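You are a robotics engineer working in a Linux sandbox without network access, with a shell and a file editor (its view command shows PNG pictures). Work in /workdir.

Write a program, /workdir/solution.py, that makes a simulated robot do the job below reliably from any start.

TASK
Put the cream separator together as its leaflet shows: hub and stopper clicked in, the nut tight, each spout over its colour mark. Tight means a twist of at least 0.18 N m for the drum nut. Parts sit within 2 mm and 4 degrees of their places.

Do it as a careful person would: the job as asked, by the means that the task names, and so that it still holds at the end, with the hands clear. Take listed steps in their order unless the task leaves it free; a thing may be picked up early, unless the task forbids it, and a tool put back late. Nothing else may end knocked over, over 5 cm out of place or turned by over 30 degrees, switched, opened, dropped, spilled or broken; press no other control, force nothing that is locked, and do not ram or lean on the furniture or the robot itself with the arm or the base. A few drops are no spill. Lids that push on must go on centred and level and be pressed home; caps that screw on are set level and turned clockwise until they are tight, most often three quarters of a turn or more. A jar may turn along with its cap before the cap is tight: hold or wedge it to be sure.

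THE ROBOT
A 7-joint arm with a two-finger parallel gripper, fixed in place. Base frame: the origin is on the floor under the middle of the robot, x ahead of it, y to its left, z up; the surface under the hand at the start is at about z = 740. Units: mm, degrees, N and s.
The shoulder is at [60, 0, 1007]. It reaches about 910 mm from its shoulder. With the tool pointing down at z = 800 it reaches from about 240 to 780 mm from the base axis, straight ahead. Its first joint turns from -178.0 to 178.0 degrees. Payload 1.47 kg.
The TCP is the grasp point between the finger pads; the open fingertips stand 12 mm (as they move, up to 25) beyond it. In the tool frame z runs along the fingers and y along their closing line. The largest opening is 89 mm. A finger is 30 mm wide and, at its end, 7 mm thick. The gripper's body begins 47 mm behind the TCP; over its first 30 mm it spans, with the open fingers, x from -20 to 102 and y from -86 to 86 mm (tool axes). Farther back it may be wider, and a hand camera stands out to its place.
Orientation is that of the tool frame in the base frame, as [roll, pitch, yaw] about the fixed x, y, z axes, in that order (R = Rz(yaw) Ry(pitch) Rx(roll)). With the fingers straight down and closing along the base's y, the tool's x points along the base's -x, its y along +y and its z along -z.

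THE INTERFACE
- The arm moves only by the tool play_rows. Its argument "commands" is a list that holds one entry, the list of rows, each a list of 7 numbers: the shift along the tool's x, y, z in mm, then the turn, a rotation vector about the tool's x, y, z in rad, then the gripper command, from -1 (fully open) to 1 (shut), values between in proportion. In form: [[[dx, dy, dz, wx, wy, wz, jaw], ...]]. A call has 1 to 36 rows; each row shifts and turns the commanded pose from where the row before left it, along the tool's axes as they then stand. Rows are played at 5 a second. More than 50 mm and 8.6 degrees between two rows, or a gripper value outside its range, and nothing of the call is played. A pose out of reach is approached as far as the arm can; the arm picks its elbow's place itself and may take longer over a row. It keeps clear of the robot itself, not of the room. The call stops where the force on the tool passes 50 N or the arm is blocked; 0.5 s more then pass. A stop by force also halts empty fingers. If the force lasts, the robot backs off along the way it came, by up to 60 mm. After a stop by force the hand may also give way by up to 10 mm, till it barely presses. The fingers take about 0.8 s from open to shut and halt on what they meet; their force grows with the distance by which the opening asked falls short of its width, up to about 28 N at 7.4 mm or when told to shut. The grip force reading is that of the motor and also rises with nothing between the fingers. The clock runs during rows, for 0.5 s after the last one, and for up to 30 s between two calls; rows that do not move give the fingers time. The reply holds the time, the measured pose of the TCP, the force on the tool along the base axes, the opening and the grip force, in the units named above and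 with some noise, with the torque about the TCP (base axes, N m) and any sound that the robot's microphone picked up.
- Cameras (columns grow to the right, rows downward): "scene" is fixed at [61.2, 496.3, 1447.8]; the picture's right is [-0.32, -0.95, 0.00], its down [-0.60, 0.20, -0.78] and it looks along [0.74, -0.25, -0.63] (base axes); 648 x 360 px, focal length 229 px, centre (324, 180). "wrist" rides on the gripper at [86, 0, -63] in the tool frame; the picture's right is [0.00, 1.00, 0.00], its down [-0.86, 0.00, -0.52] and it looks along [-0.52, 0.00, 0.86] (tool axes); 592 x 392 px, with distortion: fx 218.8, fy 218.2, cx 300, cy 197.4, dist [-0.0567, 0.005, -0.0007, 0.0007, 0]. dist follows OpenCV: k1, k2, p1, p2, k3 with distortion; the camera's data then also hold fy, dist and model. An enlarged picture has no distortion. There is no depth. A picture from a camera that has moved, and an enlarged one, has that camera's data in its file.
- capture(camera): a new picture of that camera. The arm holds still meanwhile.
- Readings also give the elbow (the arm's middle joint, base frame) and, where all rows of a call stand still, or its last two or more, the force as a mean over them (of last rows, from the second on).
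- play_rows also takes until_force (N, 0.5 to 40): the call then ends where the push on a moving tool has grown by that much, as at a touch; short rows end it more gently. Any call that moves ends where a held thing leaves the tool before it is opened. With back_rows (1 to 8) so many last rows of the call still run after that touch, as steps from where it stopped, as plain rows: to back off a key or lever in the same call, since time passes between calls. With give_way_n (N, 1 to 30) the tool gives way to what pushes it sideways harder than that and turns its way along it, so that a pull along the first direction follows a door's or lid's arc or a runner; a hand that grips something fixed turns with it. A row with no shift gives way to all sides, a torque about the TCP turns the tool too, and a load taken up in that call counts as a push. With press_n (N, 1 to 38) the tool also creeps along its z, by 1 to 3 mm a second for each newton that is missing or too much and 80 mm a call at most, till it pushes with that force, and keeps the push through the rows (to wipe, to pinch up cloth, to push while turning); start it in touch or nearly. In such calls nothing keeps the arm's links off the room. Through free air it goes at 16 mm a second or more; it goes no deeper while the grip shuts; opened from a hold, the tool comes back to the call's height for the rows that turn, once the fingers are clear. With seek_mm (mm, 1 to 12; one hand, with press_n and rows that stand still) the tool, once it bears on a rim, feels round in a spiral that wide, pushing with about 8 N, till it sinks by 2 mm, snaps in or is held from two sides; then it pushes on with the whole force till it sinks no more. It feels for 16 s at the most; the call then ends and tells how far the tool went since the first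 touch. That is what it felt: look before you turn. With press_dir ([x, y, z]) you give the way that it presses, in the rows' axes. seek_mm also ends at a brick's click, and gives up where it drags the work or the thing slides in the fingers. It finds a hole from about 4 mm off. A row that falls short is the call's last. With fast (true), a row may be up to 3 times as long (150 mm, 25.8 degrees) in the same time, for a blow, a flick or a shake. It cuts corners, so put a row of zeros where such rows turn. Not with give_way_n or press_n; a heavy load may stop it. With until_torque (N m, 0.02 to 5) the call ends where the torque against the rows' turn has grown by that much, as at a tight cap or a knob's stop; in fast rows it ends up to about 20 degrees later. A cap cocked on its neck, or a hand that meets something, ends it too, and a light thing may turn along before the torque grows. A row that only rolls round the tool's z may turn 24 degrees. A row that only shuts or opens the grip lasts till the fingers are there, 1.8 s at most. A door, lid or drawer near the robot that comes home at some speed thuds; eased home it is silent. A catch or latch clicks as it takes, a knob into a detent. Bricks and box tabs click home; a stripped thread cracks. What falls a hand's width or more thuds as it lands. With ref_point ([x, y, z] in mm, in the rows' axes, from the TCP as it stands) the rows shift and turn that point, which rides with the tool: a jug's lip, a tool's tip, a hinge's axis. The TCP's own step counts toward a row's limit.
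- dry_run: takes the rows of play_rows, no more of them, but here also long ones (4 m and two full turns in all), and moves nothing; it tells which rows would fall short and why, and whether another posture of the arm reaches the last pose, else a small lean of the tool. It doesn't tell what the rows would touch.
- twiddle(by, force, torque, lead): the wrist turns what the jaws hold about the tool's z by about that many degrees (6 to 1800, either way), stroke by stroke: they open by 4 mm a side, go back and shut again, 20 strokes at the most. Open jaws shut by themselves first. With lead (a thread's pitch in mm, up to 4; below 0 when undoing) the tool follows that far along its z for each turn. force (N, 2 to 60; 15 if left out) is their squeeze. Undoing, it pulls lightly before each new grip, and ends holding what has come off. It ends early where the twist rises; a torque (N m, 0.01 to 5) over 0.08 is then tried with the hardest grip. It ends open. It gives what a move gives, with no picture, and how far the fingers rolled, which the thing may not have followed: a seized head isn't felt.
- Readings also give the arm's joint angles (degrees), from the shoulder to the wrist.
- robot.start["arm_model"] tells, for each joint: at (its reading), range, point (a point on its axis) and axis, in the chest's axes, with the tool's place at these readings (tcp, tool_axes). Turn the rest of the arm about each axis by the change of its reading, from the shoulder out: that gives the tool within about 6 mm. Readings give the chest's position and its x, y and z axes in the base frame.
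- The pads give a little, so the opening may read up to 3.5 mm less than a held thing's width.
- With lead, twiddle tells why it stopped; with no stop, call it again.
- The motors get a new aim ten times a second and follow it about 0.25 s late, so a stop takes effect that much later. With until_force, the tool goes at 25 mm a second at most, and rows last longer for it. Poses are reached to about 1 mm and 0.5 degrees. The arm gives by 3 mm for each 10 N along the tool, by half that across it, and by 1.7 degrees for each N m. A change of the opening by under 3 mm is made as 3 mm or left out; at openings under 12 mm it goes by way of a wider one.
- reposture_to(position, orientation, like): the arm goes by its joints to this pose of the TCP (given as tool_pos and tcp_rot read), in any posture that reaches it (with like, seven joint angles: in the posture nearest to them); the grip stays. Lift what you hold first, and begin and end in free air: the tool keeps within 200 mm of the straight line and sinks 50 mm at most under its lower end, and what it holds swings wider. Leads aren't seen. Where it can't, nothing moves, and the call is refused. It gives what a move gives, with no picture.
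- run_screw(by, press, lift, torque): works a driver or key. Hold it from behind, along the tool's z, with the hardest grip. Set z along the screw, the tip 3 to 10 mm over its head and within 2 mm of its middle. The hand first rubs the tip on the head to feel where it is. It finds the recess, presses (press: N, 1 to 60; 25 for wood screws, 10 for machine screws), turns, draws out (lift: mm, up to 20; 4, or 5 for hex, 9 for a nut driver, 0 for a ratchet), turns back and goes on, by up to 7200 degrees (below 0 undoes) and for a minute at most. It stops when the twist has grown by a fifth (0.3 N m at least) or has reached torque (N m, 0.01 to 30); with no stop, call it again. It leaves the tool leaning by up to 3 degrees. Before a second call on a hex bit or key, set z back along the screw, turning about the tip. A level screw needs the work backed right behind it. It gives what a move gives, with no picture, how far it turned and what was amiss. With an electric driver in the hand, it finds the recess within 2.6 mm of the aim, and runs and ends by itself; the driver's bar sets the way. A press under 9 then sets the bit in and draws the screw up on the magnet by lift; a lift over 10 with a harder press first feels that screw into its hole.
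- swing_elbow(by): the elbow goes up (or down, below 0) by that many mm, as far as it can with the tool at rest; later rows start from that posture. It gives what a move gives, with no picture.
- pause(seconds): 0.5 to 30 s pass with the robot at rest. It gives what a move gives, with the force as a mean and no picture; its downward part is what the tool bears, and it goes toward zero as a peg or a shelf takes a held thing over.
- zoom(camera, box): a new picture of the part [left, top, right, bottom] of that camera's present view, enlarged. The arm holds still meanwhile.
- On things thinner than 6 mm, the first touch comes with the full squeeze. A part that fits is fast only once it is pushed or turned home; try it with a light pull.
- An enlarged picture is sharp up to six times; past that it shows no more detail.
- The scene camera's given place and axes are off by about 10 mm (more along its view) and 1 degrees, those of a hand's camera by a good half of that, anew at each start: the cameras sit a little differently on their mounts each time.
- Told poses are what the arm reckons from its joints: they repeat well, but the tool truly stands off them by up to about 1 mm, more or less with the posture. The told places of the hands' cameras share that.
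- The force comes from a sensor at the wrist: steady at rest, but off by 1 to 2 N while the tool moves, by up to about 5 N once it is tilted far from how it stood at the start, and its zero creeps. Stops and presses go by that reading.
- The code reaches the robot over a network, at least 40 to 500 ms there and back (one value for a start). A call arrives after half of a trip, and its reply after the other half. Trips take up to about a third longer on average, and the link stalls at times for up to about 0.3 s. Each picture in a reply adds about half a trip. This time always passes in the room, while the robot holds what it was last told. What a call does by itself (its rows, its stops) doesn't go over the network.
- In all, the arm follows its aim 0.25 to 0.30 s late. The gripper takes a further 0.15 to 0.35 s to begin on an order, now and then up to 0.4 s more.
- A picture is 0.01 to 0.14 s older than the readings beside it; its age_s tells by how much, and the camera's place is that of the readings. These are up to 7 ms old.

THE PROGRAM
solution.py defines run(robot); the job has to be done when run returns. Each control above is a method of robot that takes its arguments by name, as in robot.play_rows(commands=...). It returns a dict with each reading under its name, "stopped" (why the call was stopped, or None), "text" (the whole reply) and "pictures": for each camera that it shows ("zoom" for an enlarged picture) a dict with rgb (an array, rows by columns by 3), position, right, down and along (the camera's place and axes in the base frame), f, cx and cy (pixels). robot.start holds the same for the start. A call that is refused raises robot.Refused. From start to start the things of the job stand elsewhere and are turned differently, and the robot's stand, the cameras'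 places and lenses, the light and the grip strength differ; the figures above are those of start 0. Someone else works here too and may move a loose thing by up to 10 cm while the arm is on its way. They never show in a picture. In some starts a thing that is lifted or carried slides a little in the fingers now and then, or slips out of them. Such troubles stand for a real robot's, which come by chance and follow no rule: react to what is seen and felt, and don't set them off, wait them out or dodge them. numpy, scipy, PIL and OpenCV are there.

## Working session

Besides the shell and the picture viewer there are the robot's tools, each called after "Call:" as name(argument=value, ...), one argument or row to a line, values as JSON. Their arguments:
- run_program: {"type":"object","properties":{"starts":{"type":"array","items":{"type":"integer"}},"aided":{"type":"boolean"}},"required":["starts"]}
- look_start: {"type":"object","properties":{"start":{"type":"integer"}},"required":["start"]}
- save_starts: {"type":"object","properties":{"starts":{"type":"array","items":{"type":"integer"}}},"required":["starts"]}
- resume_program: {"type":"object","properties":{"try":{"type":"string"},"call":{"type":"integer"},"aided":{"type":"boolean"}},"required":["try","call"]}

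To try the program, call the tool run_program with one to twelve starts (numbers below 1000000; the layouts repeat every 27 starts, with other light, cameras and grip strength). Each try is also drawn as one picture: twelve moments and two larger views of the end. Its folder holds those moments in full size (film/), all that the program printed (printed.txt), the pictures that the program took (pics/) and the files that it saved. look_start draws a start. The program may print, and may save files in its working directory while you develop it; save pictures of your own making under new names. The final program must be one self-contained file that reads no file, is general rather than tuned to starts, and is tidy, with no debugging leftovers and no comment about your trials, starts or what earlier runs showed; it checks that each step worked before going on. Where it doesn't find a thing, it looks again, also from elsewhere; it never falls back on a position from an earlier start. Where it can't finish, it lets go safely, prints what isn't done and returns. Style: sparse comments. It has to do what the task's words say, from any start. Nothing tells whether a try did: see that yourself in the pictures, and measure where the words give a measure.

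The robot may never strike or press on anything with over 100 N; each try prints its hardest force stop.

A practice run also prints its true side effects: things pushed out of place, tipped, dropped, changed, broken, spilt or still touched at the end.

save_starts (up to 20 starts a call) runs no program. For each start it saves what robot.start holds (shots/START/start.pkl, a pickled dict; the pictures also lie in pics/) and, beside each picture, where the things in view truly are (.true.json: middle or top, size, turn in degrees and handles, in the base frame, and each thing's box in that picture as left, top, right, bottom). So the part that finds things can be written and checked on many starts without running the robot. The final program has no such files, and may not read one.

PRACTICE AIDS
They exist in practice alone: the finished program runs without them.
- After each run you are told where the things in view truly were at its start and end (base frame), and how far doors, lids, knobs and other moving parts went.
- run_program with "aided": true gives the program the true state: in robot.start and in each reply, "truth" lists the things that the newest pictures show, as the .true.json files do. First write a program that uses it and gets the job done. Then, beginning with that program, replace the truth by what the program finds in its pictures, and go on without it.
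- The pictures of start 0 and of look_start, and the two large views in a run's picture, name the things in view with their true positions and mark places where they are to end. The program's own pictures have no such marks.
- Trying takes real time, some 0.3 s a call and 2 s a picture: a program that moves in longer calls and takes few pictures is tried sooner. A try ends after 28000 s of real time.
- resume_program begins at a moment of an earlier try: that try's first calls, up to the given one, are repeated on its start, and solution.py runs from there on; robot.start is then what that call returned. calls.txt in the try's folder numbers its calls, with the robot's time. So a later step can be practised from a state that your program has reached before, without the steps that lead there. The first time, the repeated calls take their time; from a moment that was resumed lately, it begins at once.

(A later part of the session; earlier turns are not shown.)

Call:
run_program(
  starts=[0,5,18,6,7,8,9,10,12,13],
  aided=true,
)

```text
start 0: the program ran to its end; ended at 1445 s after 611 calls; force stops 0; side effects: none; picture: runs/049_start0/film.png
truly, at the start (base frame, mm): separator housing middle [500.0, 22.0, 790.0], turned -88.0 degrees; rubber gasket middle [394.0, 253.0, 760.0], turned -86.0 degrees; cone disc middle [483.0, 431.0, 767.0], turned -86.0 degrees; cone disc middle [488.0, 345.0, 767.0], turned -86.0 degrees; cone disc middle [494.0, 259.0, 767.0], turned -86.0 degrees; cone disc middle [499.0, 173.0, 767.0], turned -86.0 degrees; cone disc middle [383.0, 424.0, 767.0], turned -86.0 degrees; long necked disc middle [321.0, 350.0, 758.0], turned 26.0 degrees; drum hood middle [576.0, 300.0, 777.0], turned -124.0 degrees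; skim milk spout middle [419.0, -196.0, 771.0], turned 50.0 degrees; cream spout middle [396.0, -358.0, 771.0], turned -8.0 degrees; float chamber middle [632.0, 439.0, 765.0], turned 68.0 degrees; hollow float middle [541.0, -435.0, 758.0], turned -53.0 degrees; milk bowl middle [567.0, -232.0, 783.0], turned -88.0 degrees; drum hub middle [649.0, 159.0, 765.0], turned 137.0 degrees; drum nut middle [378.0, 155.0, 756.0], turned 79.0 degrees
truly, at the end (base frame, mm): separator housing middle [500.0, 22.0, 790.0], turned -88.0 degrees; skim milk spout middle [479.0, 40.0, 851.0], turned -132.0 degrees; cream spout middle [481.0, 1.0, 887.0], turned -42.0 degrees; float chamber middle [498.0, 21.0, 918.0], turned 69.0 degrees; milk bowl middle [499.0, 21.0, 961.0], turned -27.0 degrees; milk stopper middle [499.0, 21.0, 973.0], turned 92.0 degrees; drum board middle [501.0, 303.0, 758.0], turned -86.0 degrees
The cream separator is put together.

start 5: the program ran to its end; ended at 707 s after 334 calls; force stops 0; side effects: none; picture: runs/049_start5/film.png
truly, at the start (base frame, mm): separator housing middle [295.0, 392.0, 790.0], turned -41.0 degrees; rubber gasket middle [73.0, 493.0, 760.0], turned -42.0 degrees; cone disc middle [10.0, 682.0, 767.0], turned -41.0 degrees; cone disc middle [32.0, 595.0, 759.0], turned -158.0 degrees; cone disc middle [125.0, 519.0, 763.0], turned 141.0 degrees; cone disc middle [203.0, 511.0, 767.0], turned -41.0 degrees; cone disc middle [235.0, 596.0, 759.0], turned -107.0 degrees; long necked disc middle [24.0, 461.0, 760.0], turned -167.0 degrees; drum hood middle [200.0, 728.0, 777.0], turned 59.0 degrees; skim milk spout middle [399.0, 190.0, 771.0], turned 90.0 degrees; cream spout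 middle [528.0, 1.0, 771.0], turned 30.0 degrees; float chamber middle [93.0, 807.0, 763.0], turned -12.0 degrees; hollow float middle [599.0, 193.0, 758.0], turned 167.0 degrees; milk bowl middle [581.0, 356.0, 781.0], turned 45.0 degrees; drum hub middle [314.0, 629.0, 765.0], turned -128.0 degrees; drum nut middle [107.0, 437.0, 756.0], turned -121.0 degrees
truly, at the end (base frame, mm): separator housing middle [295.0, 392.0, 790.0], turned -41.0 degrees; rubber gasket middle [296.0, 391.0, 834.0], turned -100.0 degrees; cone disc middle [32.0, 595.0, 759.0], turned -158.0 degrees; cone disc middle [127.0, 520.0, 759.0], turned 141.0 degrees; cone disc middle [236.0, 596.0, 759.0], turned -107.0 degrees; long necked disc middle [24.0, 461.0, 760.0], turned -167.0 degrees; drum hood middle [200.0, 728.0, 777.0], turned 59.0 degrees; skim milk spout middle [399.0, 190.0, 771.0], turned 90.0 degrees; cream spout middle [528.0, 1.0, 771.0], turned 30.0 degrees; float chamber middle [93.0, 807.0, 763.0], turned -12.0 degrees; hollow float middle [599.0, 193.0, 758.0], turned 167.0 degrees; milk bowl middle [581.0, 356.0, 781.0], turned 45.0 degrees; drum hub middle [295.0, 391.0, 864.0], turned -20.0 degrees; drum nut middle [107.0, 437.0, 756.0], turned -121.0 degrees; milk stopper middle [609.0, 119.0, 760.0], turned 70.0 degrees; drum board middle [113.0, 604.0, 758.0], turned -41.0 degrees
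Stopped: the cone disc could not be put on. Not put on: cone disc, cone disc, cone disc, l

start 18: the program ran to its end; ended at 595 s after 224 calls; force stops 0; side effects: none; picture: runs/049_start18/film.png
truly, at the start (base frame, mm): separator housing middle [538.0, 76.0, 790.0], turned 85.0 degrees; rubber gasket middle [431.0, 296.0, 760.0], turned -90.0 degrees; cone disc middle [613.0, 319.0, 759.0], turned 96.0 degrees; cone disc middle [372.0, 370.0, 757.0], turned 108.0 degrees; cone disc middle [530.0, 338.0, 759.0], turned -141.0 degrees; cone disc middle [531.0, 210.0, 767.0], turned -90.0 degrees; cone disc middle [399.0, 515.0, 755.0], turned 73.0 degrees; long necked disc middle [480.0, 471.0, 762.0], turned -8.0 degrees; drum hood middle [698.0, 326.0, 777.0], turned -161.0 degrees; skim milk spout middle [469.0, -133.0, 771.0], turned 51.0 degrees; cream spout middle [449.0, -295.0, 771.0], turned -7.0 degrees; float chamber middle [669.0, 506.0, 763.0], turned -28.0 degrees; hollow float middle [708.0, -357.0, 758.0], turned -2.0 degrees; milk bowl middle [617.0, -166.0, 783.0], turned -87.0 degrees; drum hub middle [684.0, 173.0, 759.0], turned 178.0 degrees; drum nut middle [390.0, 176.0, 756.0], turned -152.0 degrees
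truly, at the end (base frame, mm): separator housing middle [538.0, 76.0, 790.0], turned 85.0 degrees; rubber gasket middle [431.0, 296.0, 760.0], turned -90.0 degrees; cone disc middle [613.0, 319.0, 759.0], turned 96.0 degrees; cone disc middle [372.0, 370.0, 757.0], turned 108.0 degrees; cone disc middle [530.0, 338.0, 759.0], turned -141.0 degrees; cone disc middle [531.0, 210.0, 767.0], turned -90.0 degrees; cone disc middle [399.0, 515.0, 755.0], turned 73.0 degrees; long necked disc middle [480.0, 471.0, 762.0], turned -8.0 degrees; drum hood middle [698.0, 326.0, 777.0], turned -161.0 degrees; skim milk spout middle [469.0, -133.0, 771.0], turned 51.0 degrees; cream spout middle [449.0, -295.0, 771.0], turned -7.0 degrees; float chamber middle [669.0, 506.0, 763.0], turned -28.0 degrees; hollow float middle [708.0, -357.0, 758.0], turned -2.0 degrees; milk bowl middle [617.0, -166.0, 783.0], turned -87.0 degrees; drum hub middle [683.0, 173.0, 759.0], turned 177.0 degrees; drum nut middle [390.0, 176.0, 756.0], turned -152.0 degrees
Stopped: the hub could not be put on. Not put on: hub, gasket, cone disc, cone disc, cone

start 6: the program ran to its end; ended at 709 s after 272 calls; force stops 0; side effects: none; picture: runs/049_start6/film.png
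truly, at the start (base frame, mm): separator housing middle [590.0, 65.0, 790.0], turned -90.0 degrees; rubber gasket middle [487.0, 313.0, 760.0], turned -86.0 degrees; cone disc middle [608.0, 548.0, 755.0], turned -24.0 degrees; cone disc middle [581.0, 406.0, 767.0], turned -86.0 degrees; cone disc middle [637.0, 338.0, 759.0], turned -180.0 degrees; cone disc middle [560.0, 214.0, 759.0], turned -89.0 degrees; cone disc middle [436.0, 479.0, 759.0], turned -81.0 degrees; long necked disc middle [481.0, 399.0, 770.0], turned -86.0 degrees; drum hood middle [780.0, 335.0, 773.0], turned 160.0 degrees; skim milk spout middle [538.0, -135.0, 771.0], turned 53.0 degrees; cream spout middle [523.0, -297.0, 771.0], turned -5.0 degrees; float chamber middle [757.0, 489.0, 764.0], turned 45.0 degrees; hollow float middle [681.0, -320.0, 758.0], turned -172.0 degrees; milk bowl middle [747.0, -166.0, 783.0], turned 87.0 degrees; drum hub middle [699.0, 250.0, 770.0], turned 33.0 degrees; drum nut middle [467.0, 198.0, 756.0], turned 42.0 degrees
truly, at the end (base frame, mm): separator housing middle [590.0, 65.0, 790.0], turned -90.0 degrees; rubber gasket middle [590.0, 65.0, 834.0], turned -87.0 degrees; cone disc middle [608.0, 549.0, 755.0], turned -24.0 degrees; cone disc middle [590.0, 65.0, 859.0], turned -139.0 degrees; long necked disc middle [481.0, 399.0, 770.0], turned -86.0 degrees; drum hood middle [780.0, 335.0, 773.0], turned 160.0 degrees; skim milk spout middle [538.0, -135.0, 771.0], turned 53.0 degrees; cream spout middle [523.0, -297.0, 771.0], turned -5.0 degrees; float chamber middle [757.0, 489.0, 764.0], turned 45.0 degrees; hollow float middle [681.0, -320.0, 758.0], turned -172.0 degrees; milk bowl middle [747.0, -166.0, 783.0], turned 87.0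 degrees; drum hub middle [590.0, 65.0, 864.0], turned -25.0 degrees; drum nut middle [467.0, 198.0, 756.0], turned 42.0 degrees; milk stopper middle [748.0, -365.0, 755.0], turned -73.0 degrees; drum board middle [594.0, 363.0, 758.0], turned -86.0 degrees; separator leaflet middle [964.0, 338.0, 873.0], turned -86.0 degrees
Stopped: the cone disc could not be put on. Not put on: cone disc, long necked disc, hood,

start 7: the program ran to its end; ended at 23 s after 15 calls; force stops 1, the hardest at 58 N; side effects: none; picture: runs/049_start7/film.png
truly, at the start (base frame, mm): separator housing middle [314.0, 419.0, 790.0], turned -44.0 degrees; rubber gasket middle [93.0, 532.0, 760.0], turned -48.0 degrees; cone disc middle [-38.0, 692.0, 759.0], turned 78.0 degrees; cone disc middle [108.0, 662.0, 767.0], turned -48.0 degrees; cone disc middle [166.0, 599.0, 767.0], turned -48.0 degrees; cone disc middle [224.0, 535.0, 767.0], turned -48.0 degrees; cone disc middle [58.0, 487.0, 758.0], turned -5.0 degrees; long necked disc middle [35.0, 595.0, 770.0], turned -48.0 degrees; drum hood middle [239.0, 682.0, 777.0], turned -48.0 degrees; skim milk spout middle [392.0, 235.0, 771.0], turned -44.0 degrees; cream spout middle [539.0, 80.0, 771.0], turned -134.0 degrees; float chamber middle [190.0, 792.0, 766.0], turned 123.0 degrees; hollow float middle [716.0, 281.0, 756.0], turned -124.0 degrees; milk bowl middle [603.0, 399.0, 782.0], turned -54.0 degrees; drum hub middle [308.0, 645.0, 770.0], turned 168.0 degrees; drum nut middle [138.0, 394.0, 751.0], turned 55.0 degrees
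truly, at the end (base frame, mm): separator housing middle [314.0, 419.0, 790.0], turned -44.0 degrees; rubber gasket middle [93.0, 532.0, 760.0], turned -48.0 degrees; cone disc middle [-38.0, 692.0, 759.0], turned 78.0 degrees; cone disc middle [108.0, 662.0, 767.0], turned -48.0 degrees; cone disc middle [166.0, 599.0, 767.0], turned -48.0 degrees; cone disc middle [224.0, 535.0, 767.0], turned -48.0 degrees; cone disc middle [58.0, 487.0, 758.0], turned -5.0 degrees; long necked disc middle [35.0, 595.0, 770.0], turned -48.0 degrees; drum hood middle [239.0, 682.0, 777.0], turned -48.0 degrees; skim milk spout middle [392.0, 235.0, 771.0], turned -44.0 degrees; cream spout middle [539.0, 80.0, 771.0], turned -134.0 degrees; float chamber middle [190.0, 792.0, 766.0], turned 123.0 degrees; hollow float middle [716.0, 281.0, 756.0], turned -124.0 degrees; milk bowl middle [603.0, 399.0, 782.0], turned -54.0 degrees; drum hub middle [308.0, 645.0, 770.0], turned 168.0 degrees; drum nut middle [138.0, 394.0, 751.0], turned 55.0 degrees
Stopped: the hand met something on its way. Not put on: hub, gasket, cone disc, cone disc,

start 8: the program ran to its end; ended at 38 s after 37 calls; force stops 0; side effects: none; picture: runs/049_start8/film.png
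truly, at the start (base frame, mm): separator housing middle [442.0, 322.0, 790.0], turned -45.0 degrees; rubber gasket middle [208.0, 419.0, 760.0], turned -40.0 degrees; cone disc middle [187.0, 365.0, 758.0], turned -169.0 degrees; cone disc middle [31.0, 512.0, 756.0], turned -33.0 degrees; cone disc middle [237.0, 569.0, 759.0], turned -54.0 degrees; cone disc middle [338.0, 441.0, 767.0], turned -40.0 degrees; cone disc middle [92.0, 587.0, 759.0], turned 2.0 degrees; long necked disc middle [105.0, 454.0, 762.0], turned 115.0 degrees; drum hood middle [365.0, 652.0, 775.0], turned -168.0 degrees; skim milk spout middle [543.0, 151.0, 771.0], turned 92.0 degrees; cream spout middle [633.0, 15.0, 771.0], turned 34.0 degrees; float chamber middle [250.0, 753.0, 762.0], turned -153.0 degrees; hollow float middle [802.0, 41.0, 754.0], turned -169.0 degrees; milk bowl middle [714.0, 280.0, 783.0], turned -140.0 degrees; drum hub middle [477.0, 560.0, 764.0], turned 18.0 degrees; drum nut middle [300.0, 340.0, 756.0], turned 31.0 degrees
truly, at the end (base frame, mm): separator housing middle [442.0, 322.0, 790.0], turned -45.0 degrees; rubber gasket middle [208.0, 419.0, 760.0], turned -40.0 degrees; cone disc middle [187.0, 365.0, 758.0], turned -169.0 degrees; cone disc middle [31.0, 512.0, 756.0], turned -33.0 degrees; cone disc middle [237.0, 569.0, 759.0], turned -54.0 degrees; cone disc middle [338.0, 441.0, 767.0], turned -40.0 degrees; cone disc middle [92.0, 587.0, 759.0], turned 2.0 degrees; long necked disc middle [105.0, 454.0, 762.0], turned 115.0 degrees; drum hood middle [365.0, 652.0, 775.0], turned -168.0 degrees; skim milk spout middle [543.0, 151.0, 771.0], turned 92.0 degrees; cream spout middle [633.0, 15.0, 771.0], turned 34.0 degrees; float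 chamber middle [250.0, 753.0, 762.0], turned -153.0 degrees; hollow float middle [802.0, 41.0, 754.0], turned -169.0 degrees; milk bowl middle [714.0, 280.0, 783.0], turned -140.0 degrees; drum hub middle [477.0, 560.0, 764.0], turned 18.0 degrees; drum nut middle [300.0, 340.0, 756.0], turned 31.0 degrees
Stopped: the boards and the housing were not found. Not put on: hub, gasket, cone disc, co

start 9: the program ran to its end; ended at 1437 s after 597 calls; force stops 0; side effects: none; picture: runs/049_start9/film.png
truly, at the start (base frame, mm): separator housing middle [371.0, 393.0, 790.0], turned -45.0 degrees; rubber gasket middle [134.0, 483.0, 760.0], turned -45.0 degrees; cone disc middle [189.0, 691.0, 759.0], turned 47.0 degrees; cone disc middle [143.0, 614.0, 767.0], turned -45.0 degrees; cone disc middle [203.0, 553.0, 767.0], turned -45.0 degrees; cone disc middle [265.0, 455.0, 759.0], turned -125.0 degrees; cone disc middle [20.0, 646.0, 759.0], turned -132.0 degrees; long necked disc middle [86.0, 449.0, 760.0], turned -149.0 degrees; drum hood middle [302.0, 693.0, 777.0], turned 118.0 degrees; skim milk spout middle [464.0, 177.0, 771.0], turned 97.0 degrees; cream spout middle [568.0, 51.0, 771.0], turned 39.0 degrees; float chamber middle [163.0, 825.0, 762.0], turned 36.0 degrees; hollow float middle [792.0, 169.0, 756.0], turned 24.0 degrees; milk bowl middle [591.0, 261.0, 783.0], turned -41.0 degrees; drum hub middle [384.0, 641.0, 764.0], turned 64.0 degrees; drum nut middle [181.0, 397.0, 756.0], turned 75.0 degrees
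truly, at the end (base frame, mm): separator housing middle [371.0, 393.0, 790.0], turned -45.0 degrees; skim milk spout middle [343.0, 392.0, 851.0], turned -90.0 degrees; cream spout middle [371.0, 365.0, 887.0], turned 1.0 degrees; float chamber middle [371.0, 393.0, 918.0], turned -64.0 degrees; milk bowl middle [371.0, 392.0, 961.0], turned -21.0 degrees; milk stopper middle [371.0, 392.0, 973.0], turned -37.0 degrees
The cream separator is put together.

start 10: the program ran to its end; ended at 55 s after 37 calls; force stops 0; side effects: none; picture: runs/049_start10/film.png
truly, at the start (base frame, mm): separator housing middle [490.0, 15.0, 790.0], turned -90.0 degrees; rubber gasket middle [425.0, 274.0, 760.0], turned -96.0 degrees; cone disc middle [515.0, 483.0, 757.0], turned -14.0 degrees; cone disc middle [483.0, 264.0, 759.0], turned 27.0 degrees; cone disc middle [580.0, 252.0, 759.0], turned 170.0 degrees; cone disc middle [516.0, 178.0, 767.0], turned -96.0 degrees; cone disc middle [401.0, 478.0, 756.0], turned -75.0 degrees; long necked disc middle [434.0, 360.0, 770.0], turned -96.0 degrees; drum hood middle [669.0, 258.0, 777.0], turned 104.0 degrees; skim milk spout middle [402.0, -219.0, 771.0], turned 54.0 degrees; cream spout middle [391.0, -382.0, 771.0], turned -4.0 degrees; float chamber middle [659.0, 441.0, 766.0], turned 85.0 degrees; hollow float middle [670.0, -381.0, 754.0], turned 86.0 degrees; milk bowl middle [552.0, -245.0, 783.0], turned -84.0 degrees; drum hub middle [626.0, 171.0, 790.0], turned -96.0 degrees; drum nut middle [398.0, 161.0, 756.0], turned -117.0 degrees
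truly, at the end (base frame, mm): separator housing middle [490.0, 15.0, 790.0], turned -90.0 degrees; rubber gasket middle [425.0, 274.0, 760.0], turned -96.0 degrees; cone disc middle [515.0, 483.0, 757.0], turned -14.0 degrees; cone disc middle [483.0, 264.0, 759.0], turned 27.0 degrees; cone disc middle [580.0, 252.0, 759.0], turned 170.0 degrees; cone disc middle [516.0, 178.0, 767.0], turned -96.0 degrees; cone disc middle [401.0, 478.0, 756.0], turned -75.0 degrees; long necked disc middle [434.0, 360.0, 770.0], turned -96.0 degrees; drum hood middle [669.0, 258.0, 777.0], turned 104.0 degrees; skim milk spout middle [402.0, -219.0, 771.0], turned 54.0 degrees; cream spout middle [391.0, -382.0, 771.0], turned -4.0 degrees; float chamber middle [659.0, 441.0, 766.0], turned 85.0 degrees; hollow float middle [670.0, -381.0, 754.0], turned 86.0 degrees; milk bowl middle [552.0, -245.0, 783.0], turned -84.0 degrees; drum hub middle [626.0, 171.0, 790.0], turned -96.0 degrees; drum nut middle [398.0, 161.0, 756.0], turned -117.0 degrees
Stopped: the boards and the housing were not found. Not put on: hub, gasket, cone disc, co

start 12: the program ran to its end; ended at 1360 s after 575 calls; force stops 0; side effects: none; picture: runs/049_start12/film.png
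truly, at the start (base frame, mm): separator housing middle [548.0, 118.0, 790.0], turned -91.0 degrees; rubber gasket middle [435.0, 347.0, 760.0], turned -90.0 degrees; cone disc middle [535.0, 519.0, 767.0], turned -90.0 degrees; cone disc middle [497.0, 449.0, 759.0], turned -15.0 degrees; cone disc middle [497.0, 353.0, 759.0], turned 128.0 degrees; cone disc middle [598.0, 274.0, 759.0], turned 149.0 degrees; cone disc middle [418.0, 574.0, 755.0], turned -6.0 degrees; long necked disc middle [396.0, 441.0, 762.0], turned 148.0 degrees; drum hood middle [592.0, 394.0, 777.0], turned 52.0 degrees; skim milk spout middle [481.0, -97.0, 771.0], turned 44.0 degrees; cream spout middle [442.0, -256.0, 771.0], turned -14.0 degrees; float chamber middle [679.0, 526.0, 765.0], turned 22.0 degrees; hollow float middle [584.0, -338.0, 758.0], turned 161.0 degrees; milk bowl middle [711.0, -134.0, 783.0], turned -78.0 degrees; drum hub middle [681.0, 242.0, 765.0], turned -160.0 degrees; drum nut middle [418.0, 216.0, 752.0], turned -8.0 degrees
truly, at the end (base frame, mm): separator housing middle [548.0, 118.0, 790.0], turned -91.0 degrees; skim milk spout middle [528.0, 138.0, 851.0], turned -136.0 degrees; cream spout middle [527.0, 99.0, 887.0], turned -47.0 degrees; float chamber middle [547.0, 118.0, 918.0], turned 44.0 degrees; milk bowl middle [546.0, 119.0, 961.0], turned -58.0 degrees; milk stopper middle [546.0, 119.0, 973.0], turned 80.0 degrees
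The cream separator is put together.

start 13: the program ran to its end; ended at 1595 s after 590 calls; force stops 0; side effects: none; picture: runs/049_start13/film.png
truly, at the start (base frame, mm): separator housing middle [422.0, 375.0, 790.0], turned -44.0 degrees; rubber gasket middle [168.0, 438.0, 760.0], turned -43.0 degrees; cone disc middle [291.0, 571.0, 759.0], turned -56.0 degrees; cone disc middle [211.0, 540.0, 759.0], turned 77.0 degrees; cone disc middle [299.0, 453.0, 767.0], turned -43.0 degrees; cone disc middle [13.0, 503.0, 757.0], turned -114.0 degrees; long necked disc middle [105.0, 497.0, 770.0], turned -43.0 degrees; drum hood middle [346.0, 655.0, 775.0], turned -9.0 degrees; skim milk spout middle [495.0, 156.0, 771.0], turned 98.0 degrees; cream spout middle [600.0, 31.0, 771.0], turned 40.0 degrees; float chamber middle [178.0, 741.0, 764.0], turned 104.0 degrees; hollow float middle [765.0, 139.0, 758.0], turned -148.0 degrees; milk bowl middle [621.0, 241.0, 783.0], turned -40.0 degrees; drum hub middle [371.0, 537.0, 790.0], turned -43.0 degrees; drum nut middle [226.0, 337.0, 756.0], turned -155.0 degrees; milk stopper middle [774.0, 227.0, 755.0], turned 9.0 degrees
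truly, at the end (base frame, mm): separator housing middle [422.0, 375.0, 790.0], turned -44.0 degrees; skim milk spout middle [394.0, 375.0, 851.0], turned -89.0 degrees; cream spout middle [422.0, 348.0, 887.0], turned 1.0 degrees; float chamber middle [421.0, 375.0, 918.0], turned 64.0 degrees; milk bowl middle [421.0, 375.0, 961.0], turned -21.0 degrees; milk stopper middle [776.0, 223.0, 755.0], turned 12.0 degrees; spout board middle [605.0, 161.0, 752.0], turned -40.0 degrees; cheese press leaflet middle [869.0, 438.0, 873.0], turned -45.0 degrees
Stopped: the stopper could not be put on. Not put on: stopper.
```

```bash
cd /workdir; N=30 W=170 dev/sm 049_start5 049_start18 049_start6 049_start7 049_start8 049_start10 049_start13
```

```text
## 049_start5 mounted 4
[172] !! Trying again: the fingers did not get round the cone disc.
[177] search ['cone disc'] [('cone disc',[128.2,519.0,760.5],'0.51','err [1.2,-1.0,1.5] tilt 3.0/0')]
[209] !! Trying again: the fingers did not get round the cone disc.
[214] search ['cone disc'] [('cone disc',[128.2,518.8,761.1],'0.49','err [1.2,-1.2,2.1] tilt 3.6/0')]
[225] !! Trying again: the fingers did not get round the cone disc.
[230] search ['cone disc'] [('cone disc',[128.4,519.0,760.5],'0.55','err [1.4,-1.0,1.5] tilt 2.4/0')]
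[238] !! Trying again: the fingers did not get round the cone disc.
[243] search ['cone disc'] [('cone disc',[128.4,518.9,760.4],'0.52','err [1.4,-1.1,1.4] tilt 2.5/0')]
[250] !! Trying again: the fingers did not get round the cone disc.
[255] search ['cone disc'] [('cone disc',[128.4,519.0,761.0],'0.52','err [1.4,-1.0,2.0] tilt 2.9/0')]
[266] !! Trying again: the fingers did not get round the cone disc.
[271] search ['cone disc'] [('cone disc',[128.3,518.9,759.0],'0.56','err [1.3,-1.1,0.0] tilt 0.0/0')]
[279] !! Trying again: the fingers did not get round the cone disc.
[285] search ['cone disc'] [('cone disc',[128.4,519.0,760.5],'0.53','err [1.4,-1.0,1.5] tilt 2.7/0')]
[293] !! Trying again: the fingers did not get round the cone disc.
[298] search ['cone disc'] [('cone disc',[128.2,519.2,759.0],'0.53','err [1.2,-0.8,0.0] tilt 0.0/0')]
[306] !! Trying again: the fingers did not get round the cone disc.
[311] search ['cone disc'] [('cone disc',[128.5,518.7,761.6],'0.49','err [1.5,-1.3,2.6] tilt 3.0/0')]
[320] !! Trying again: the fingers did not get round the cone disc.
[325] search ['cone disc'] [('cone disc',[128.4,518.9,760.6],'0.51','err [1.4,-1.1,1.6] tilt 2.7/0')]
[333] !! Trying again: the fingers did not get round the cone disc.
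[333] !! Stopped: the cone disc could not be put on. Not put on: cone disc,cone disc,cone disc,long necked disc,hood,nut,skim milk spout,cream spout,float chamber,float,m
[334] end,real 792 s
## 049_start18 mounted 0
[86] !! Trying again: the fingers did not get round the hub.
[91] search ['hub'] [('hub',[683.9,174.3,759.7],'0.55','err [-0.1,1.3,0.7] tilt 107.9/108')]
[101] !! Trying again: the fingers did not get round the hub.
[106] search ['hub'] [('hub',[683.4,174.1,759.5],'0.59','err [-0.6,1.1,0.5] tilt 107.7/108')]
[116] !! Trying again: the fingers did not get round the hub.
[121] search ['hub'] [('hub',[683.7,173.9,760.4],'0.56','err [-0.3,1.9,1.4] tilt 107.8/108')]
[131] !! Trying again: the fingers did not get round the hub.
[136] search ['hub'] [('hub',[684.2,174.3,760.7],'0.54','err [0.2,2.3,1.7] tilt 109.5/108')]
[146] !! Trying again: the fingers did not get round the hub.
[151] search ['hub'] [('hub',[680.5,176.2,765.8],'0.38','err [-2.5,3.2,5.8] tilt 107.2/108')]
[163] !! Trying again: the fingers did not get round the hub.
[168] search ['hub'] [('hub',[682.9,174.1,759.6],'0.57','err [-0.1,1.1,0.6] tilt 108.0/108')]
[178] !! Trying again: the fingers did not get round the hub.
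[183] search ['hub'] [('hub',[683.1,174.3,759.9],'0.58','err [0.1,1.3,0.9] tilt 108.3/108')]
[193] !! Trying again: the fingers did not get round the hub.
[198] search ['hub'] [('hub',[683.1,174.1,759.9],'0.57','err [0.1,2.1,0.9] tilt 108.4/108')]
[208] !! Trying again: the fingers did not get round the hub.
[213] search ['hub'] [('hub',[682.9,174.0,760.1],'0.58','err [-0.1,2.0,1.1] tilt 108.1/108')]
[223] !! Trying again: the fingers did not get round the hub.
[223] !! Stopped: the hub could not be put on. Not put on: hub,gasket,cone disc,cone disc,cone disc,cone disc,cone disc,long necked disc,hood,nut,skim milk spout,cream sp
[224] end,real 611 s
## 049_start6 mounted 6
[234] plan cone disc None
[234] plan cone disc None
[234] !! Trying again: there is no way to take the cone disc.
[239] search ['cone disc'] [('cone disc',[607.9,548.8,754.4],'0.52','err [-0.1,-0.2,-0.6] tilt 14.4/14')]
[239] plan cone disc None
[239] plan cone disc None
[239] !! Trying again: there is no way to take the cone disc.
[243] search ['cone disc'] [('cone disc',[608.1,548.9,754.2],'0.51','err [0.1,-0.1,-0.8] tilt 14.6/14')]
[243] plan cone disc None
[243] plan cone disc None
[243] !! Trying again: there is no way to take the cone disc.
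[247] search ['cone disc'] [('cone disc',[607.9,549.3,757.9],'0.51','err [-0.1,0.3,2.9] tilt 14.1/14')]
[247] plan cone disc None
[247] plan cone disc None
[247] !! Trying again: there is no way to take the cone disc.
[251] search ['cone disc'] [('cone disc',[608.1,548.6,754.7],'0.51','err [0.1,-0.4,-0.3] tilt 14.6/14')]
[251] plan cone disc None
[251] plan cone disc None
[251] !! Trying again: there is no way to take the cone disc.
[255] search ['cone disc'] [('cone disc',[607.8,549.5,757.3],'0.50','err [-0.2,0.5,2.3] tilt 13.9/14')]
[255] plan cone disc None
[255] plan cone disc None
[255] !! Trying again: there is no way to take the cone disc.
[259] search ['cone disc'] [('cone disc',[608.1,548.8,754.4],'0.51','err [0.1,-0.2,-0.6] tilt 14.7/14')]
[259] plan cone disc None
[259] plan cone disc None
[259] !! Trying again: there is no way to take the cone disc.
[263] search ['cone disc'] [('cone disc',[607.9,549.5,758.0],'0.51','err [-0.1,0.5,3.0] tilt 14.0/14')]
[263] plan cone disc None
[263] plan cone disc None
## 049_start7 mounted 0
[13] . play_rows 13 stopped in row 10: the force on the tool passed its limit at 58 N (the [] [494.0,-203.2,1010.2] F [-0.3,0.0,-0.3] w 88.8
[14] !! Stopped: the hand met something on its way. Not put on: hub,gasket,cone disc,cone disc,cone disc,cone disc,cone disc,long necked disc,hood,nut,skim milk spout,cre
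[15] end,real 25 s
## 049_start8 mounted 0
[36] !! Stopped: the boards and the housing were not found. Not put on: hub,gasket,cone disc,cone disc,cone disc,cone disc,cone disc,long necked disc,hood,nut,skim milk s
[37] end,real 39 s
## 049_start10 mounted 0
[36] !! Stopped: the boards and the housing were not found. Not put on: hub,gasket,cone disc,cone disc,cone disc,cone disc,cone disc,long necked disc,hood,nut,skim milk s
[37] end,real 48 s
## 049_start13 mounted 15
[497] tower False 0.04 [422.4,375.0,739.6] err [0.4,-0.0,-0.3] tilt 0.0/0
[499] tower False 0.03 [422.4,375.0,739.6] err [0.4,-0.0,-0.3] tilt 0.0/0
[504] tower False 0.00 [422.4,375.0,739.6] err [0.4,-0.0,-0.3] tilt 0.0/0
[521] plan stopper None
[529] !! Trying again: the fingers did not get round the stopper.
[534] search ['stopper'] [('stopper',[774.0,224.8,754.0],'0.67','err [-0.0,-1.2,-1.0] tilt 98.2/98')]
[534] plan stopper None
[542] !! Trying again: the fingers did not get round the stopper.
[547] search ['stopper'] [('stopper',[773.9,224.5,754.2],'0.65','err [-0.1,-1.5,-0.8] tilt 97.9/98')]
[547] plan stopper None
[553] !! Trying again: the fingers did not get round the stopper.
[558] search ['stopper'] [('stopper',[774.7,223.5,753.4],'0.68','err [0.7,-1.5,-1.6] tilt 98.2/98')]
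[558] plan stopper None
[564] !! Trying again: the fingers did not get round the stopper.
[569] search ['stopper'] [('stopper',[776.6,221.9,754.0],'0.66','err [0.6,-1.1,-1.0] tilt 98.2/98')]
[569] plan stopper None
[569] plan stopper None
[569] !! Trying again: there is no way to take the stopper.
[573] search ['stopper'] [('stopper',[776.7,221.9,754.1],'0.67','err [0.7,-1.1,-0.9] tilt 98.1/98')]
[573] plan stopper None
[573] plan stopper None
[573] !! Trying again: there is no way to take the stopper.
[577] search ['stopper'] [('stopper',[776.7,221.9,753.6],'0.70','err [0.7,-1.1,-1.4] tilt 98.3/98')]
[577] plan stopper None
[577] plan stopper None
[577] !! Trying again: there is no way to take the stopper.
[581] search ['stopper'] [('stopper',[776.5,221.9,754.1],'0.67','err [0.5,-1.1,-0.9] tilt 98.0/98')]
[581] plan stopper None
[581] plan stopper None
[581] !! Trying again: there is no way to take the stopper.
```

```bash
cd /workdir && cat src/h_worker.py
```

```text
# ---------------------------------------------------------------- moving about and looking

class Mishap(Exception):
    """Something is not as it was taken to be; the step can be tried again."""


class Stuck(Exception):
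    """The job can't go on."""


def slant(toward, degrees):
    """A direction that points down, tipped toward a bearing."""
    return heading(toward) * np.sin(np.radians(degrees)) - UP * np.cos(np.radians(degrees))


def around(centre, reach, height=0.):
    return centre + np.vstack([heading(np.arange(0, 360, 30.)) * reach + UP * z for z in (0, height)])


class Worker:
    def __init__(self, robot):
        self.robot, self.arm, self.camera = robot, Arm(robot), Camera(robot.start)
        self.kinematics = self.arm.kinematics
        self.scene = Scene(self.kinematics.shoulder)
        self.held, self.grip, self.shots = None, None, []

    def azimuth(self, point):
        return bearing(point - self.scene.shoulder)

    def effort(self, poses, *others):
        """Joint angles for the poses and what it costs to get there, and to the poses beside them."""
        q, cost = self.kinematics.reach(poses)
        cost = cost + np.abs(q - self.arm.joints) @ [.5, .2, 0, .2, .3, .3, .35]
        for beside in others:
            cost += .5 * self.kinematics.solve([b.p for b in beside], [b.R for b in beside], q)[1]
        return q, cost

    def choose(self, poses, costs=0., least=20., ample=45., opening=None):
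        room = Room(self.scene)
        q, effort = self.effort(poses)
        best, _ = cheapest(costs + effort, lambda i: crowding(min(room.gaps(
            poses[i], opening or self.arm.opening, self.held, self.kinematics.links(q[i]))), least, ample))
        if best is None:
            raise Mishap('there is no room for the hand')
        return poses[best]

    def check_hold(self):
        if self.held and self.arm.opening < .45 * self.grip.width:
            shape, self.held = self.held.shape, None
            raise Mishap(f'the {shape.name} slipped out of the fingers')

    def route(self, goal):
        """A way to the goal on which the joints turn evenly, raised where it passes over things."""
        arm, room = self.arm, Room(self.scene)
        end = self.kinematics.reach([goal])[0][0]
        count = int(max(norm(goal.p - arm.pose.p) / 25, np.abs(end - arm.joints)[4:].max() / .13,
                        abs(wrap(self.azimuth(goal.p) - self.azimuth(arm.pose.p))) / 3)) + 2
        t = np.linspace(0, 1, count)[:, None]
        q = arm.joints + t * (end - arm.joints)
        p, R, links, _ = self.kinematics.forward(q)
        sag = np.linspace(arm.pose.p[2], goal.p[2], count) - p[:, 2]
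        p += ((1 - t) * (arm.pose.p - p[0]) + t * (goal.p - p[-1])) * [1, 1, 0] + UP * sag[:, None]
        R[0], R[-1] = arm.pose.R, goal.R

        def gap(i, lift=0):
            return min(room.gaps(Pose(p[i] + UP * lift, R[i]), arm.opening, self.held, links[i] + UP * (sag[i] + lift)))

        way = np.r_[0, np.cumsum(norm(np.diff(p, axis=0)) + 100 * norm(np.diff(R[..., 0], axis=0)))]
        need = np.minimum(np.minimum(gap(0) + .3 * way, gap(-1) + .3 * (way[-1] - way)), 26) - 1
        lifts = np.array([next((lift for lift in range(0, 330, 15) if gap(i, lift) >= need[i]), 0) for i in range(count)])
        last = gap(-1)
        z = np.pad(np.where(lifts > 0, p[:, 2] + lifts, 0), 1)
        z = np.maximum(p[:, 2], np.max([z[:-2], z[1:-1], z[2:]], 0))
        p[:, 2] = np.minimum(np.maximum.accumulate(z), np.maximum.accumulate(z[::-1])[::-1])
        for _ in range(5):
            far = ~np.isfinite(self.kinematics.solve(p, R, q)[1]) & (norm((p - self.scene.shoulder)[:, :2]) > 550)
            if not far.any():
                break
            p[far] -= 10 * heading(self.azimuth(p[far]))
        return [Pose(*pose) for pose in zip(p, R)] + [goal], end, last

    def travel(self, goal):
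        arm = self.arm
        for attempt in range(4):
            path, joints, gap = self.route(goal)
            path.reverse()
            slow = 1
            while gap < 35 and slow < len(path) and norm(path[slow].p - goal.p) < 35 - gap:
                slow += 1
            if gap >= 35:
                arm.move(*path[::-1], step=36.)
            elif arm.move(*path[:slow - 1:-1], step=36.):
                arm.feel(*path[slow - 1::-1], force=8., step=5.)
            self.check_hold()
            off = max(norm(arm.pose.p - goal.p), 2 * angle(arm.pose.R.T, goal.R.T).max())
            if off < 3:
                return
            if arm.stopped and 'force' in arm.stopped:
                arm.shift(UP * 30)
                raise Mishap('the hand met something on its way')
            if attempt and arm.shift(UP * 80):
                arm.jump(goal.shifted(UP * 80), joints)
        raise Mishap('the arm does not get there')

    def photo(self, points=None):
        height, width = self.camera.picture['rgb'].shape[:2]
        box = [0, 0, width, height] if points is None else self.camera.box(self.arm.pose, points)
        view = View(self.robot.zoom(camera='wrist', box=box)['pictures']['zoom'], self.camera, self.arm.opening)
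        self.shots.append((self.arm.pose, view.told))
        return view

    def in_sight(self, tool, points):
        """The share of the points that the camera would see from that pose of the tool."""
        eye, load = tool * self.camera.mount, tool * self.held.pose
        x, y, z = eye.local(points).T
        hidden = boxes_block(hand_boxes(self.arm.opening)[:13], tool.local(points), self.camera.mount.p)
        hidden |= self.held.shape.blocks(load.local(points), load.local(eye.p))
        return np.mean((np.abs(x) < 1.1 * z) & (np.abs(y) < .8 * z) & ~hidden)

    def look(self, points, along, distance=270., aim=(0, -.2), yaw=None):
        """Brings the camera to see the points along about that direction, and takes a picture."""
        target, poses, costs = (points.min(0) + points.max(0)) / 2, [], []
        while self.held and aim[1] > -.65 and not self.in_sight(Pose(), self.camera.mount([[0, 300 * aim[1] + 60, 300]])):
            aim = 0, aim[1] - .15
        for turned, pitch, more in product(range(0, 360, 15), range(-30, 70, 10), (0, 50, 110)):
            R = tool_down(turned, pitch)
            eye = Pose(R=R) * self.camera.mount
            ray = eye.R @ unit([*aim, 1])
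            poses.append(Pose(target - (distance + more) * ray - eye.p, R))
            costs.append((angle(ray, along) / 8) ** 2 + more / 20 + (0 if yaw is None else (wrap(turned - yaw) / 20) ** 2))
            for shape, pose in self.scene.tower[::4]:
                if norm((pose.p - target)[:2]) > 90:
                    line = np.linspace(target, target - distance * ray, 12)
                    costs[-1] += 3 * np.any((norm((line - pose.p)[:, :2]) < 90) & (line[:, 2] < pose.p[2] + shape.height))
        if not self.held and self.arm.jaw > -1:
            self.arm.grip(FULLY_OPEN)
        self.travel(self.choose(poses, np.array(costs), 35., 60.))
        return self.photo(points)

    def scan(self, spots, sides=(-70, 70), reach=125.):
        views = []
        for side in sides:
            views += [self.look(around(spot, reach, 30), slant(self.azimuth(spot) + side, 20)) for spot in spots]
            spots = spots[::-1]
        return views

    def sweep(self, offset):
        """Wide pictures of all that lies around the robot."""
        azimuths = np.arange(-45, 100, 28) + offset
        views = []
        for azimuth in azimuths[::1 if self.azimuth(self.arm.pose.p) < 25 else -1]:
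            pose = Pose(at_height(self.scene.shoulder, 1030 + abs(offset) * 3) + 450 * heading(azimuth), tool_down(azimuth, 36))
            if self.arm.jump(pose, self.kinematics.reach([pose])[0][0]):
                views.append(self.photo())
        return views

    def get_bearings(self):
        """Finds the boards and the housing, and on the housing the camera's true place."""
        scene, views = self.scene, []
        for offset in (0, 14, -10):
            views += self.sweep(offset)
            boards = find_boards(views, scene.shoulder)
            if boards:
                grid = level_grid(at_height((boards[0].p + boards[1].p) / 2, TABLE + 4), 400, 6.)
                found = [thing for view in views for thing in detect([HOUSING], [view], grid)]
                if found:
                    break
        else:
            raise Stuck('the boards and the housing were not found')
        scene.lay_out(boards, views)
        self.align_camera(max(found, key=lambda thing: thing.score * thing.views[0].scale(thing.middle)).pose.p)
        self.arm.offset = self.camera.register(self.shots)
        self.arm.rest()
        scene.lay_out(find_boards(views, scene.shoulder) or boards, views)

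    def align_camera(self, spot):
        stations = [(-130, 15, 230, (.45, -.3)), (-80, 25, 200, (-.5, -.25)), (-30, 20, 300, (.7, -.45)),
                    (10, -10, 190, (0, -.1)), (50, 25, 290, (-.7, -.4)), (95, 5, 210, (0, -.45)), (140, 20, 240, (.3, -.1))]
        sightings = []
        for _ in range(4):
            for yaw, tip, distance, aim in stations:
                yaw += self.azimuth(spot)
                view = self.look(around(at_height(spot, TABLE), 100, 100), slant(yaw + 180, tip), distance, aim, yaw)
                for shape, pose in detect([HOUSING], [view], level_grid(at_height(spot, TABLE + 4), 130)):
                    thing = judge(shape, Pose(pose(shape.middle) - shape.middle), [view], slack=(20, 20, 20, 1))
                    sightings.append((view, view.pose.local(thing.pose((0, 0, 90)))))
                    spot = thing.pose.p
            stations.reverse()
            if len(sightings) >= 6:
                spot, errors = calibrate(self.camera, sightings[-9:])
                far = [view for (view, _), error in zip(sightings[-9:], errors) if error < 1.5]
                if len(far) > .8 * len(errors) and self.align_closely(spot, far):
                    return
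        raise Stuck('the housing could not be measured')

    def align_closely(self, spot, far):
        """Adds views from as near as the work is done; tells whether the housing stood still for them."""
        near = []
        for yaw in (-135, -45, 45, 135)[::1 if self.arm.joints[6] > 0 else -1]:
            self.travel(Pose(spot + UP * 130, tool_down(self.azimuth(spot) + yaw)))
            near.append(self.photo(around(spot + UP * 90, 62)))
        self.scene.base = Pose(refine_camera(self.camera, far + near, spot))
        return all(judge(HOUSING, self.scene.base, [view], (), 1., (.2, .2, .2, .1)).score > .25 for view in near)

    def survey(self, shapes, sides=(-70, 70), rests=None):
        """Looks over the whole table for the shapes; takes what it finds as the loose things."""
        scene = self.scene
        left, right = scene.boards
        spots = [left((x, y, 0)) for x, y in ((-105, -100), (-105, 115), (105, -100), (105, 115))]
        spots += [(left((0, 150, 0)) + right((0, 150, 0))) / 2]
        spots += [right((x, y, 0)) for x, y in ((-95, 110), (-95, -95), (105, 110), (105, -95))]
        views = self.scan(spots, sides)
        scene.boards = find_boards(views, scene.shoulder) or scene.boards
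        self.place_tower(views_of(scene.tower[0], views), 8.)
        scene.loose = []
        grid = level_grid(at_height((left.p + right.p) / 2, TABLE + 6), 620)
        scene.loose = detect(shapes, views, grid, scene.others(), rests, scene.on_table(grid))
        scene.unknown_top = None
        scene.place_boards(views)
        return views

    def search(self, shapes, spot, sides=(-70, 70), rests=None):
        """Looks around a spot for the shapes, and adds what it finds to the loose things."""
        spot = at_height(spot, TABLE + 6)
        grid, views = level_grid(spot, 200), self.scan([spot], sides, 140.)
        found = detect(shapes, views, grid, self.scene.others(), rests, self.scene.on_table(grid))
        self.scene.loose += found
        return found

    def place_tower(self, views, reach=3., others=()):
        """Brings the tower's place up to date; tells whether it showed there."""
        scene = self.scene
        starts = [scene.base] + [scene.base.shifted(heading(a) * reach) for a in range(0, 360, 90) if reach > 3]
        slack = (10, 10, .02, .01, .01) if reach > 3 else (.6, .6, .03, .01, .01)
        pose, share = max((fit(scene.showing, start, views, 3., slack, [*scene.loose, *others]) for start in starts),
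                          key=lambda result: result[1])
        if share > .25:
            scene.base = Pose(at_height(pose.p, scene.base.p[2]))
        return share > .25

    def gauge(self, turned=180):
        """Measures the tower's parts across two lines of sight, as that is where a picture is most exact."""
        scene = self.scene
        for _ in range(3):
            toward = self.azimuth(scene.base.p) + turned
            sides = sorted((toward - 45, toward + 45), key=lambda side: heading(side) @ self.arm.pose.p)
            views = [self.look(around(scene.base.p, 85, scene.top), slant(side, 38), 200 + scene.top / 2) for side in sides]
            if self.place_tower(views) and self.place_parts(views) and self.place_parts(views):
                return views
            self.find_tower()
        raise Stuck('the housing could not be measured')

    def place_parts(self, views):
        scene, things, moves = self.scene, self.scene.others(), []
        across = np.array([unit(np.cross(UP, view.pose.p - scene.base.p)) for view in views])
        for thing in things[len(scene.loose):]:
            fits = [judge(*thing, [view], [t for t in things if t is not thing], 2.5, (2, 2, .02, .01)) for view in views]
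            seen = np.sum([found.pose.p - thing.pose.p for found in fits] * across, 1)
            sure = min(found.score for found in fits) > .17
            moves.append(np.linalg.solve(across.T @ across + .02 * np.eye(3), seen @ across) if sure else None)
        if moves[0] is None:
            return False
        scene.base = scene.base.shifted(moves[0])
        for (shape, place), move in zip(scene.showing, moves):
            if shape in ROAMING and move is not None:
                place.p += move - moves[0]
        return True

    def find_tower(self):
        """Looks for the housing afresh, with all that is on it."""
        scene = self.scene
        spot, top = scene.base.p, scene.top
        for side in (180, 90, -90, 0):
            view = self.look(around(spot, 170, top), slant(self.azimuth(spot) + side, 15), 330.)
            shape, place = max(scene.showing, key=lambda part: (part[0].radius > 50, part[1].p[2]))
            for guess in guesses(shape, [view], level_grid(spot + place.p + UP * 4, 150), (0,), 3):
                scene.base = Pose(at_height(guess.middle, spot[2]), scene.base.R)
                if self.place_tower([view], 8.):
                    return
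            scene.base = Pose(spot, scene.base.R)
        raise Stuck('the housing is no longer to be found')
```

```bash
cd /workdir && dev/lg 049_start7 | cut -c1-260 | head -40; cat runs/049_start7/calls.txt | cut -c1-220 | head -20; ls runs/049_start7 runs/049_start7/pics runs/049_start8 runs/049_start8/pics | head -80
```

```text
[13] . play_rows 13 stopped in row 10: the force on the tool passed its limit at 58 N (the [] [494.0,-203.2,1010.2] F [-0.3,0.0,-0.3] w 88.8
[14] !! Stopped: the hand met something on its way. Not put on: hub,gasket,cone disc,cone disc,cone disc,cone disc,cone disc,long necked dis
[15] end,real 25 s
1 3.3 s reposture_to
2 3.5 s zoom
3 5.3 s reposture_to
4 5.5 s zoom
5 7.3 s reposture_to
6 7.5 s zoom
7 9.3 s reposture_to
8 9.6 s zoom
9 11.3 s reposture_to
10 11.5 s zoom
11 13.3 s reposture_to
12 13.5 s zoom
13 18.8 s play_rows
14 20.4 s play_rows
15 22.5 s play_rows
runs/049_start7:
calls.txt
film
film.png
log.txt
pics
pics.pkl
printed.txt
solution.py

runs/049_start7/pics:
000_scene.json
000_scene.png
000_wrist.json
000_wrist.png
002_zoom.json
002_zoom.png
005_zoom.json
005_zoom.png
007_zoom.json
007_zoom.png
009_zoom.json
009_zoom.png
012_zoom.json
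012_zoom.png
014_zoom.json
014_zoom.png

runs/049_start8:
calls.txt
film
film.png
log.txt
pics
pics.pkl
printed.txt
solution.py

runs/049_start8/pics:
000_scene.json
000_scene.png
000_wrist.json
000_wrist.png
002_zoom.json
002_zoom.png
005_zoom.json
005_zoom.png
007_zoom.json
007_zoom.png
009_zoom.json
009_zoom.png
012_zoom.json
012_zoom.png
014_zoom.json
014_zoom.png
016_zoom.json
016_zoom.png
019_zoom.json
019_zoom.png
021_zoom.json
021_zoom.png
023_zoom.json
023_zoom.png
026_zoom.json
026_zoom.png
028_zoom.json
028_zoom.png
030_zoom.json
030_zoom.png
032_zoom.json
032_zoom.png
035_zoom.json
035_zoom.png
037_zoom.json
037_zoom.png
039_zoom.json
039_zoom.png
042_zoom.json
042_zoom.png
```

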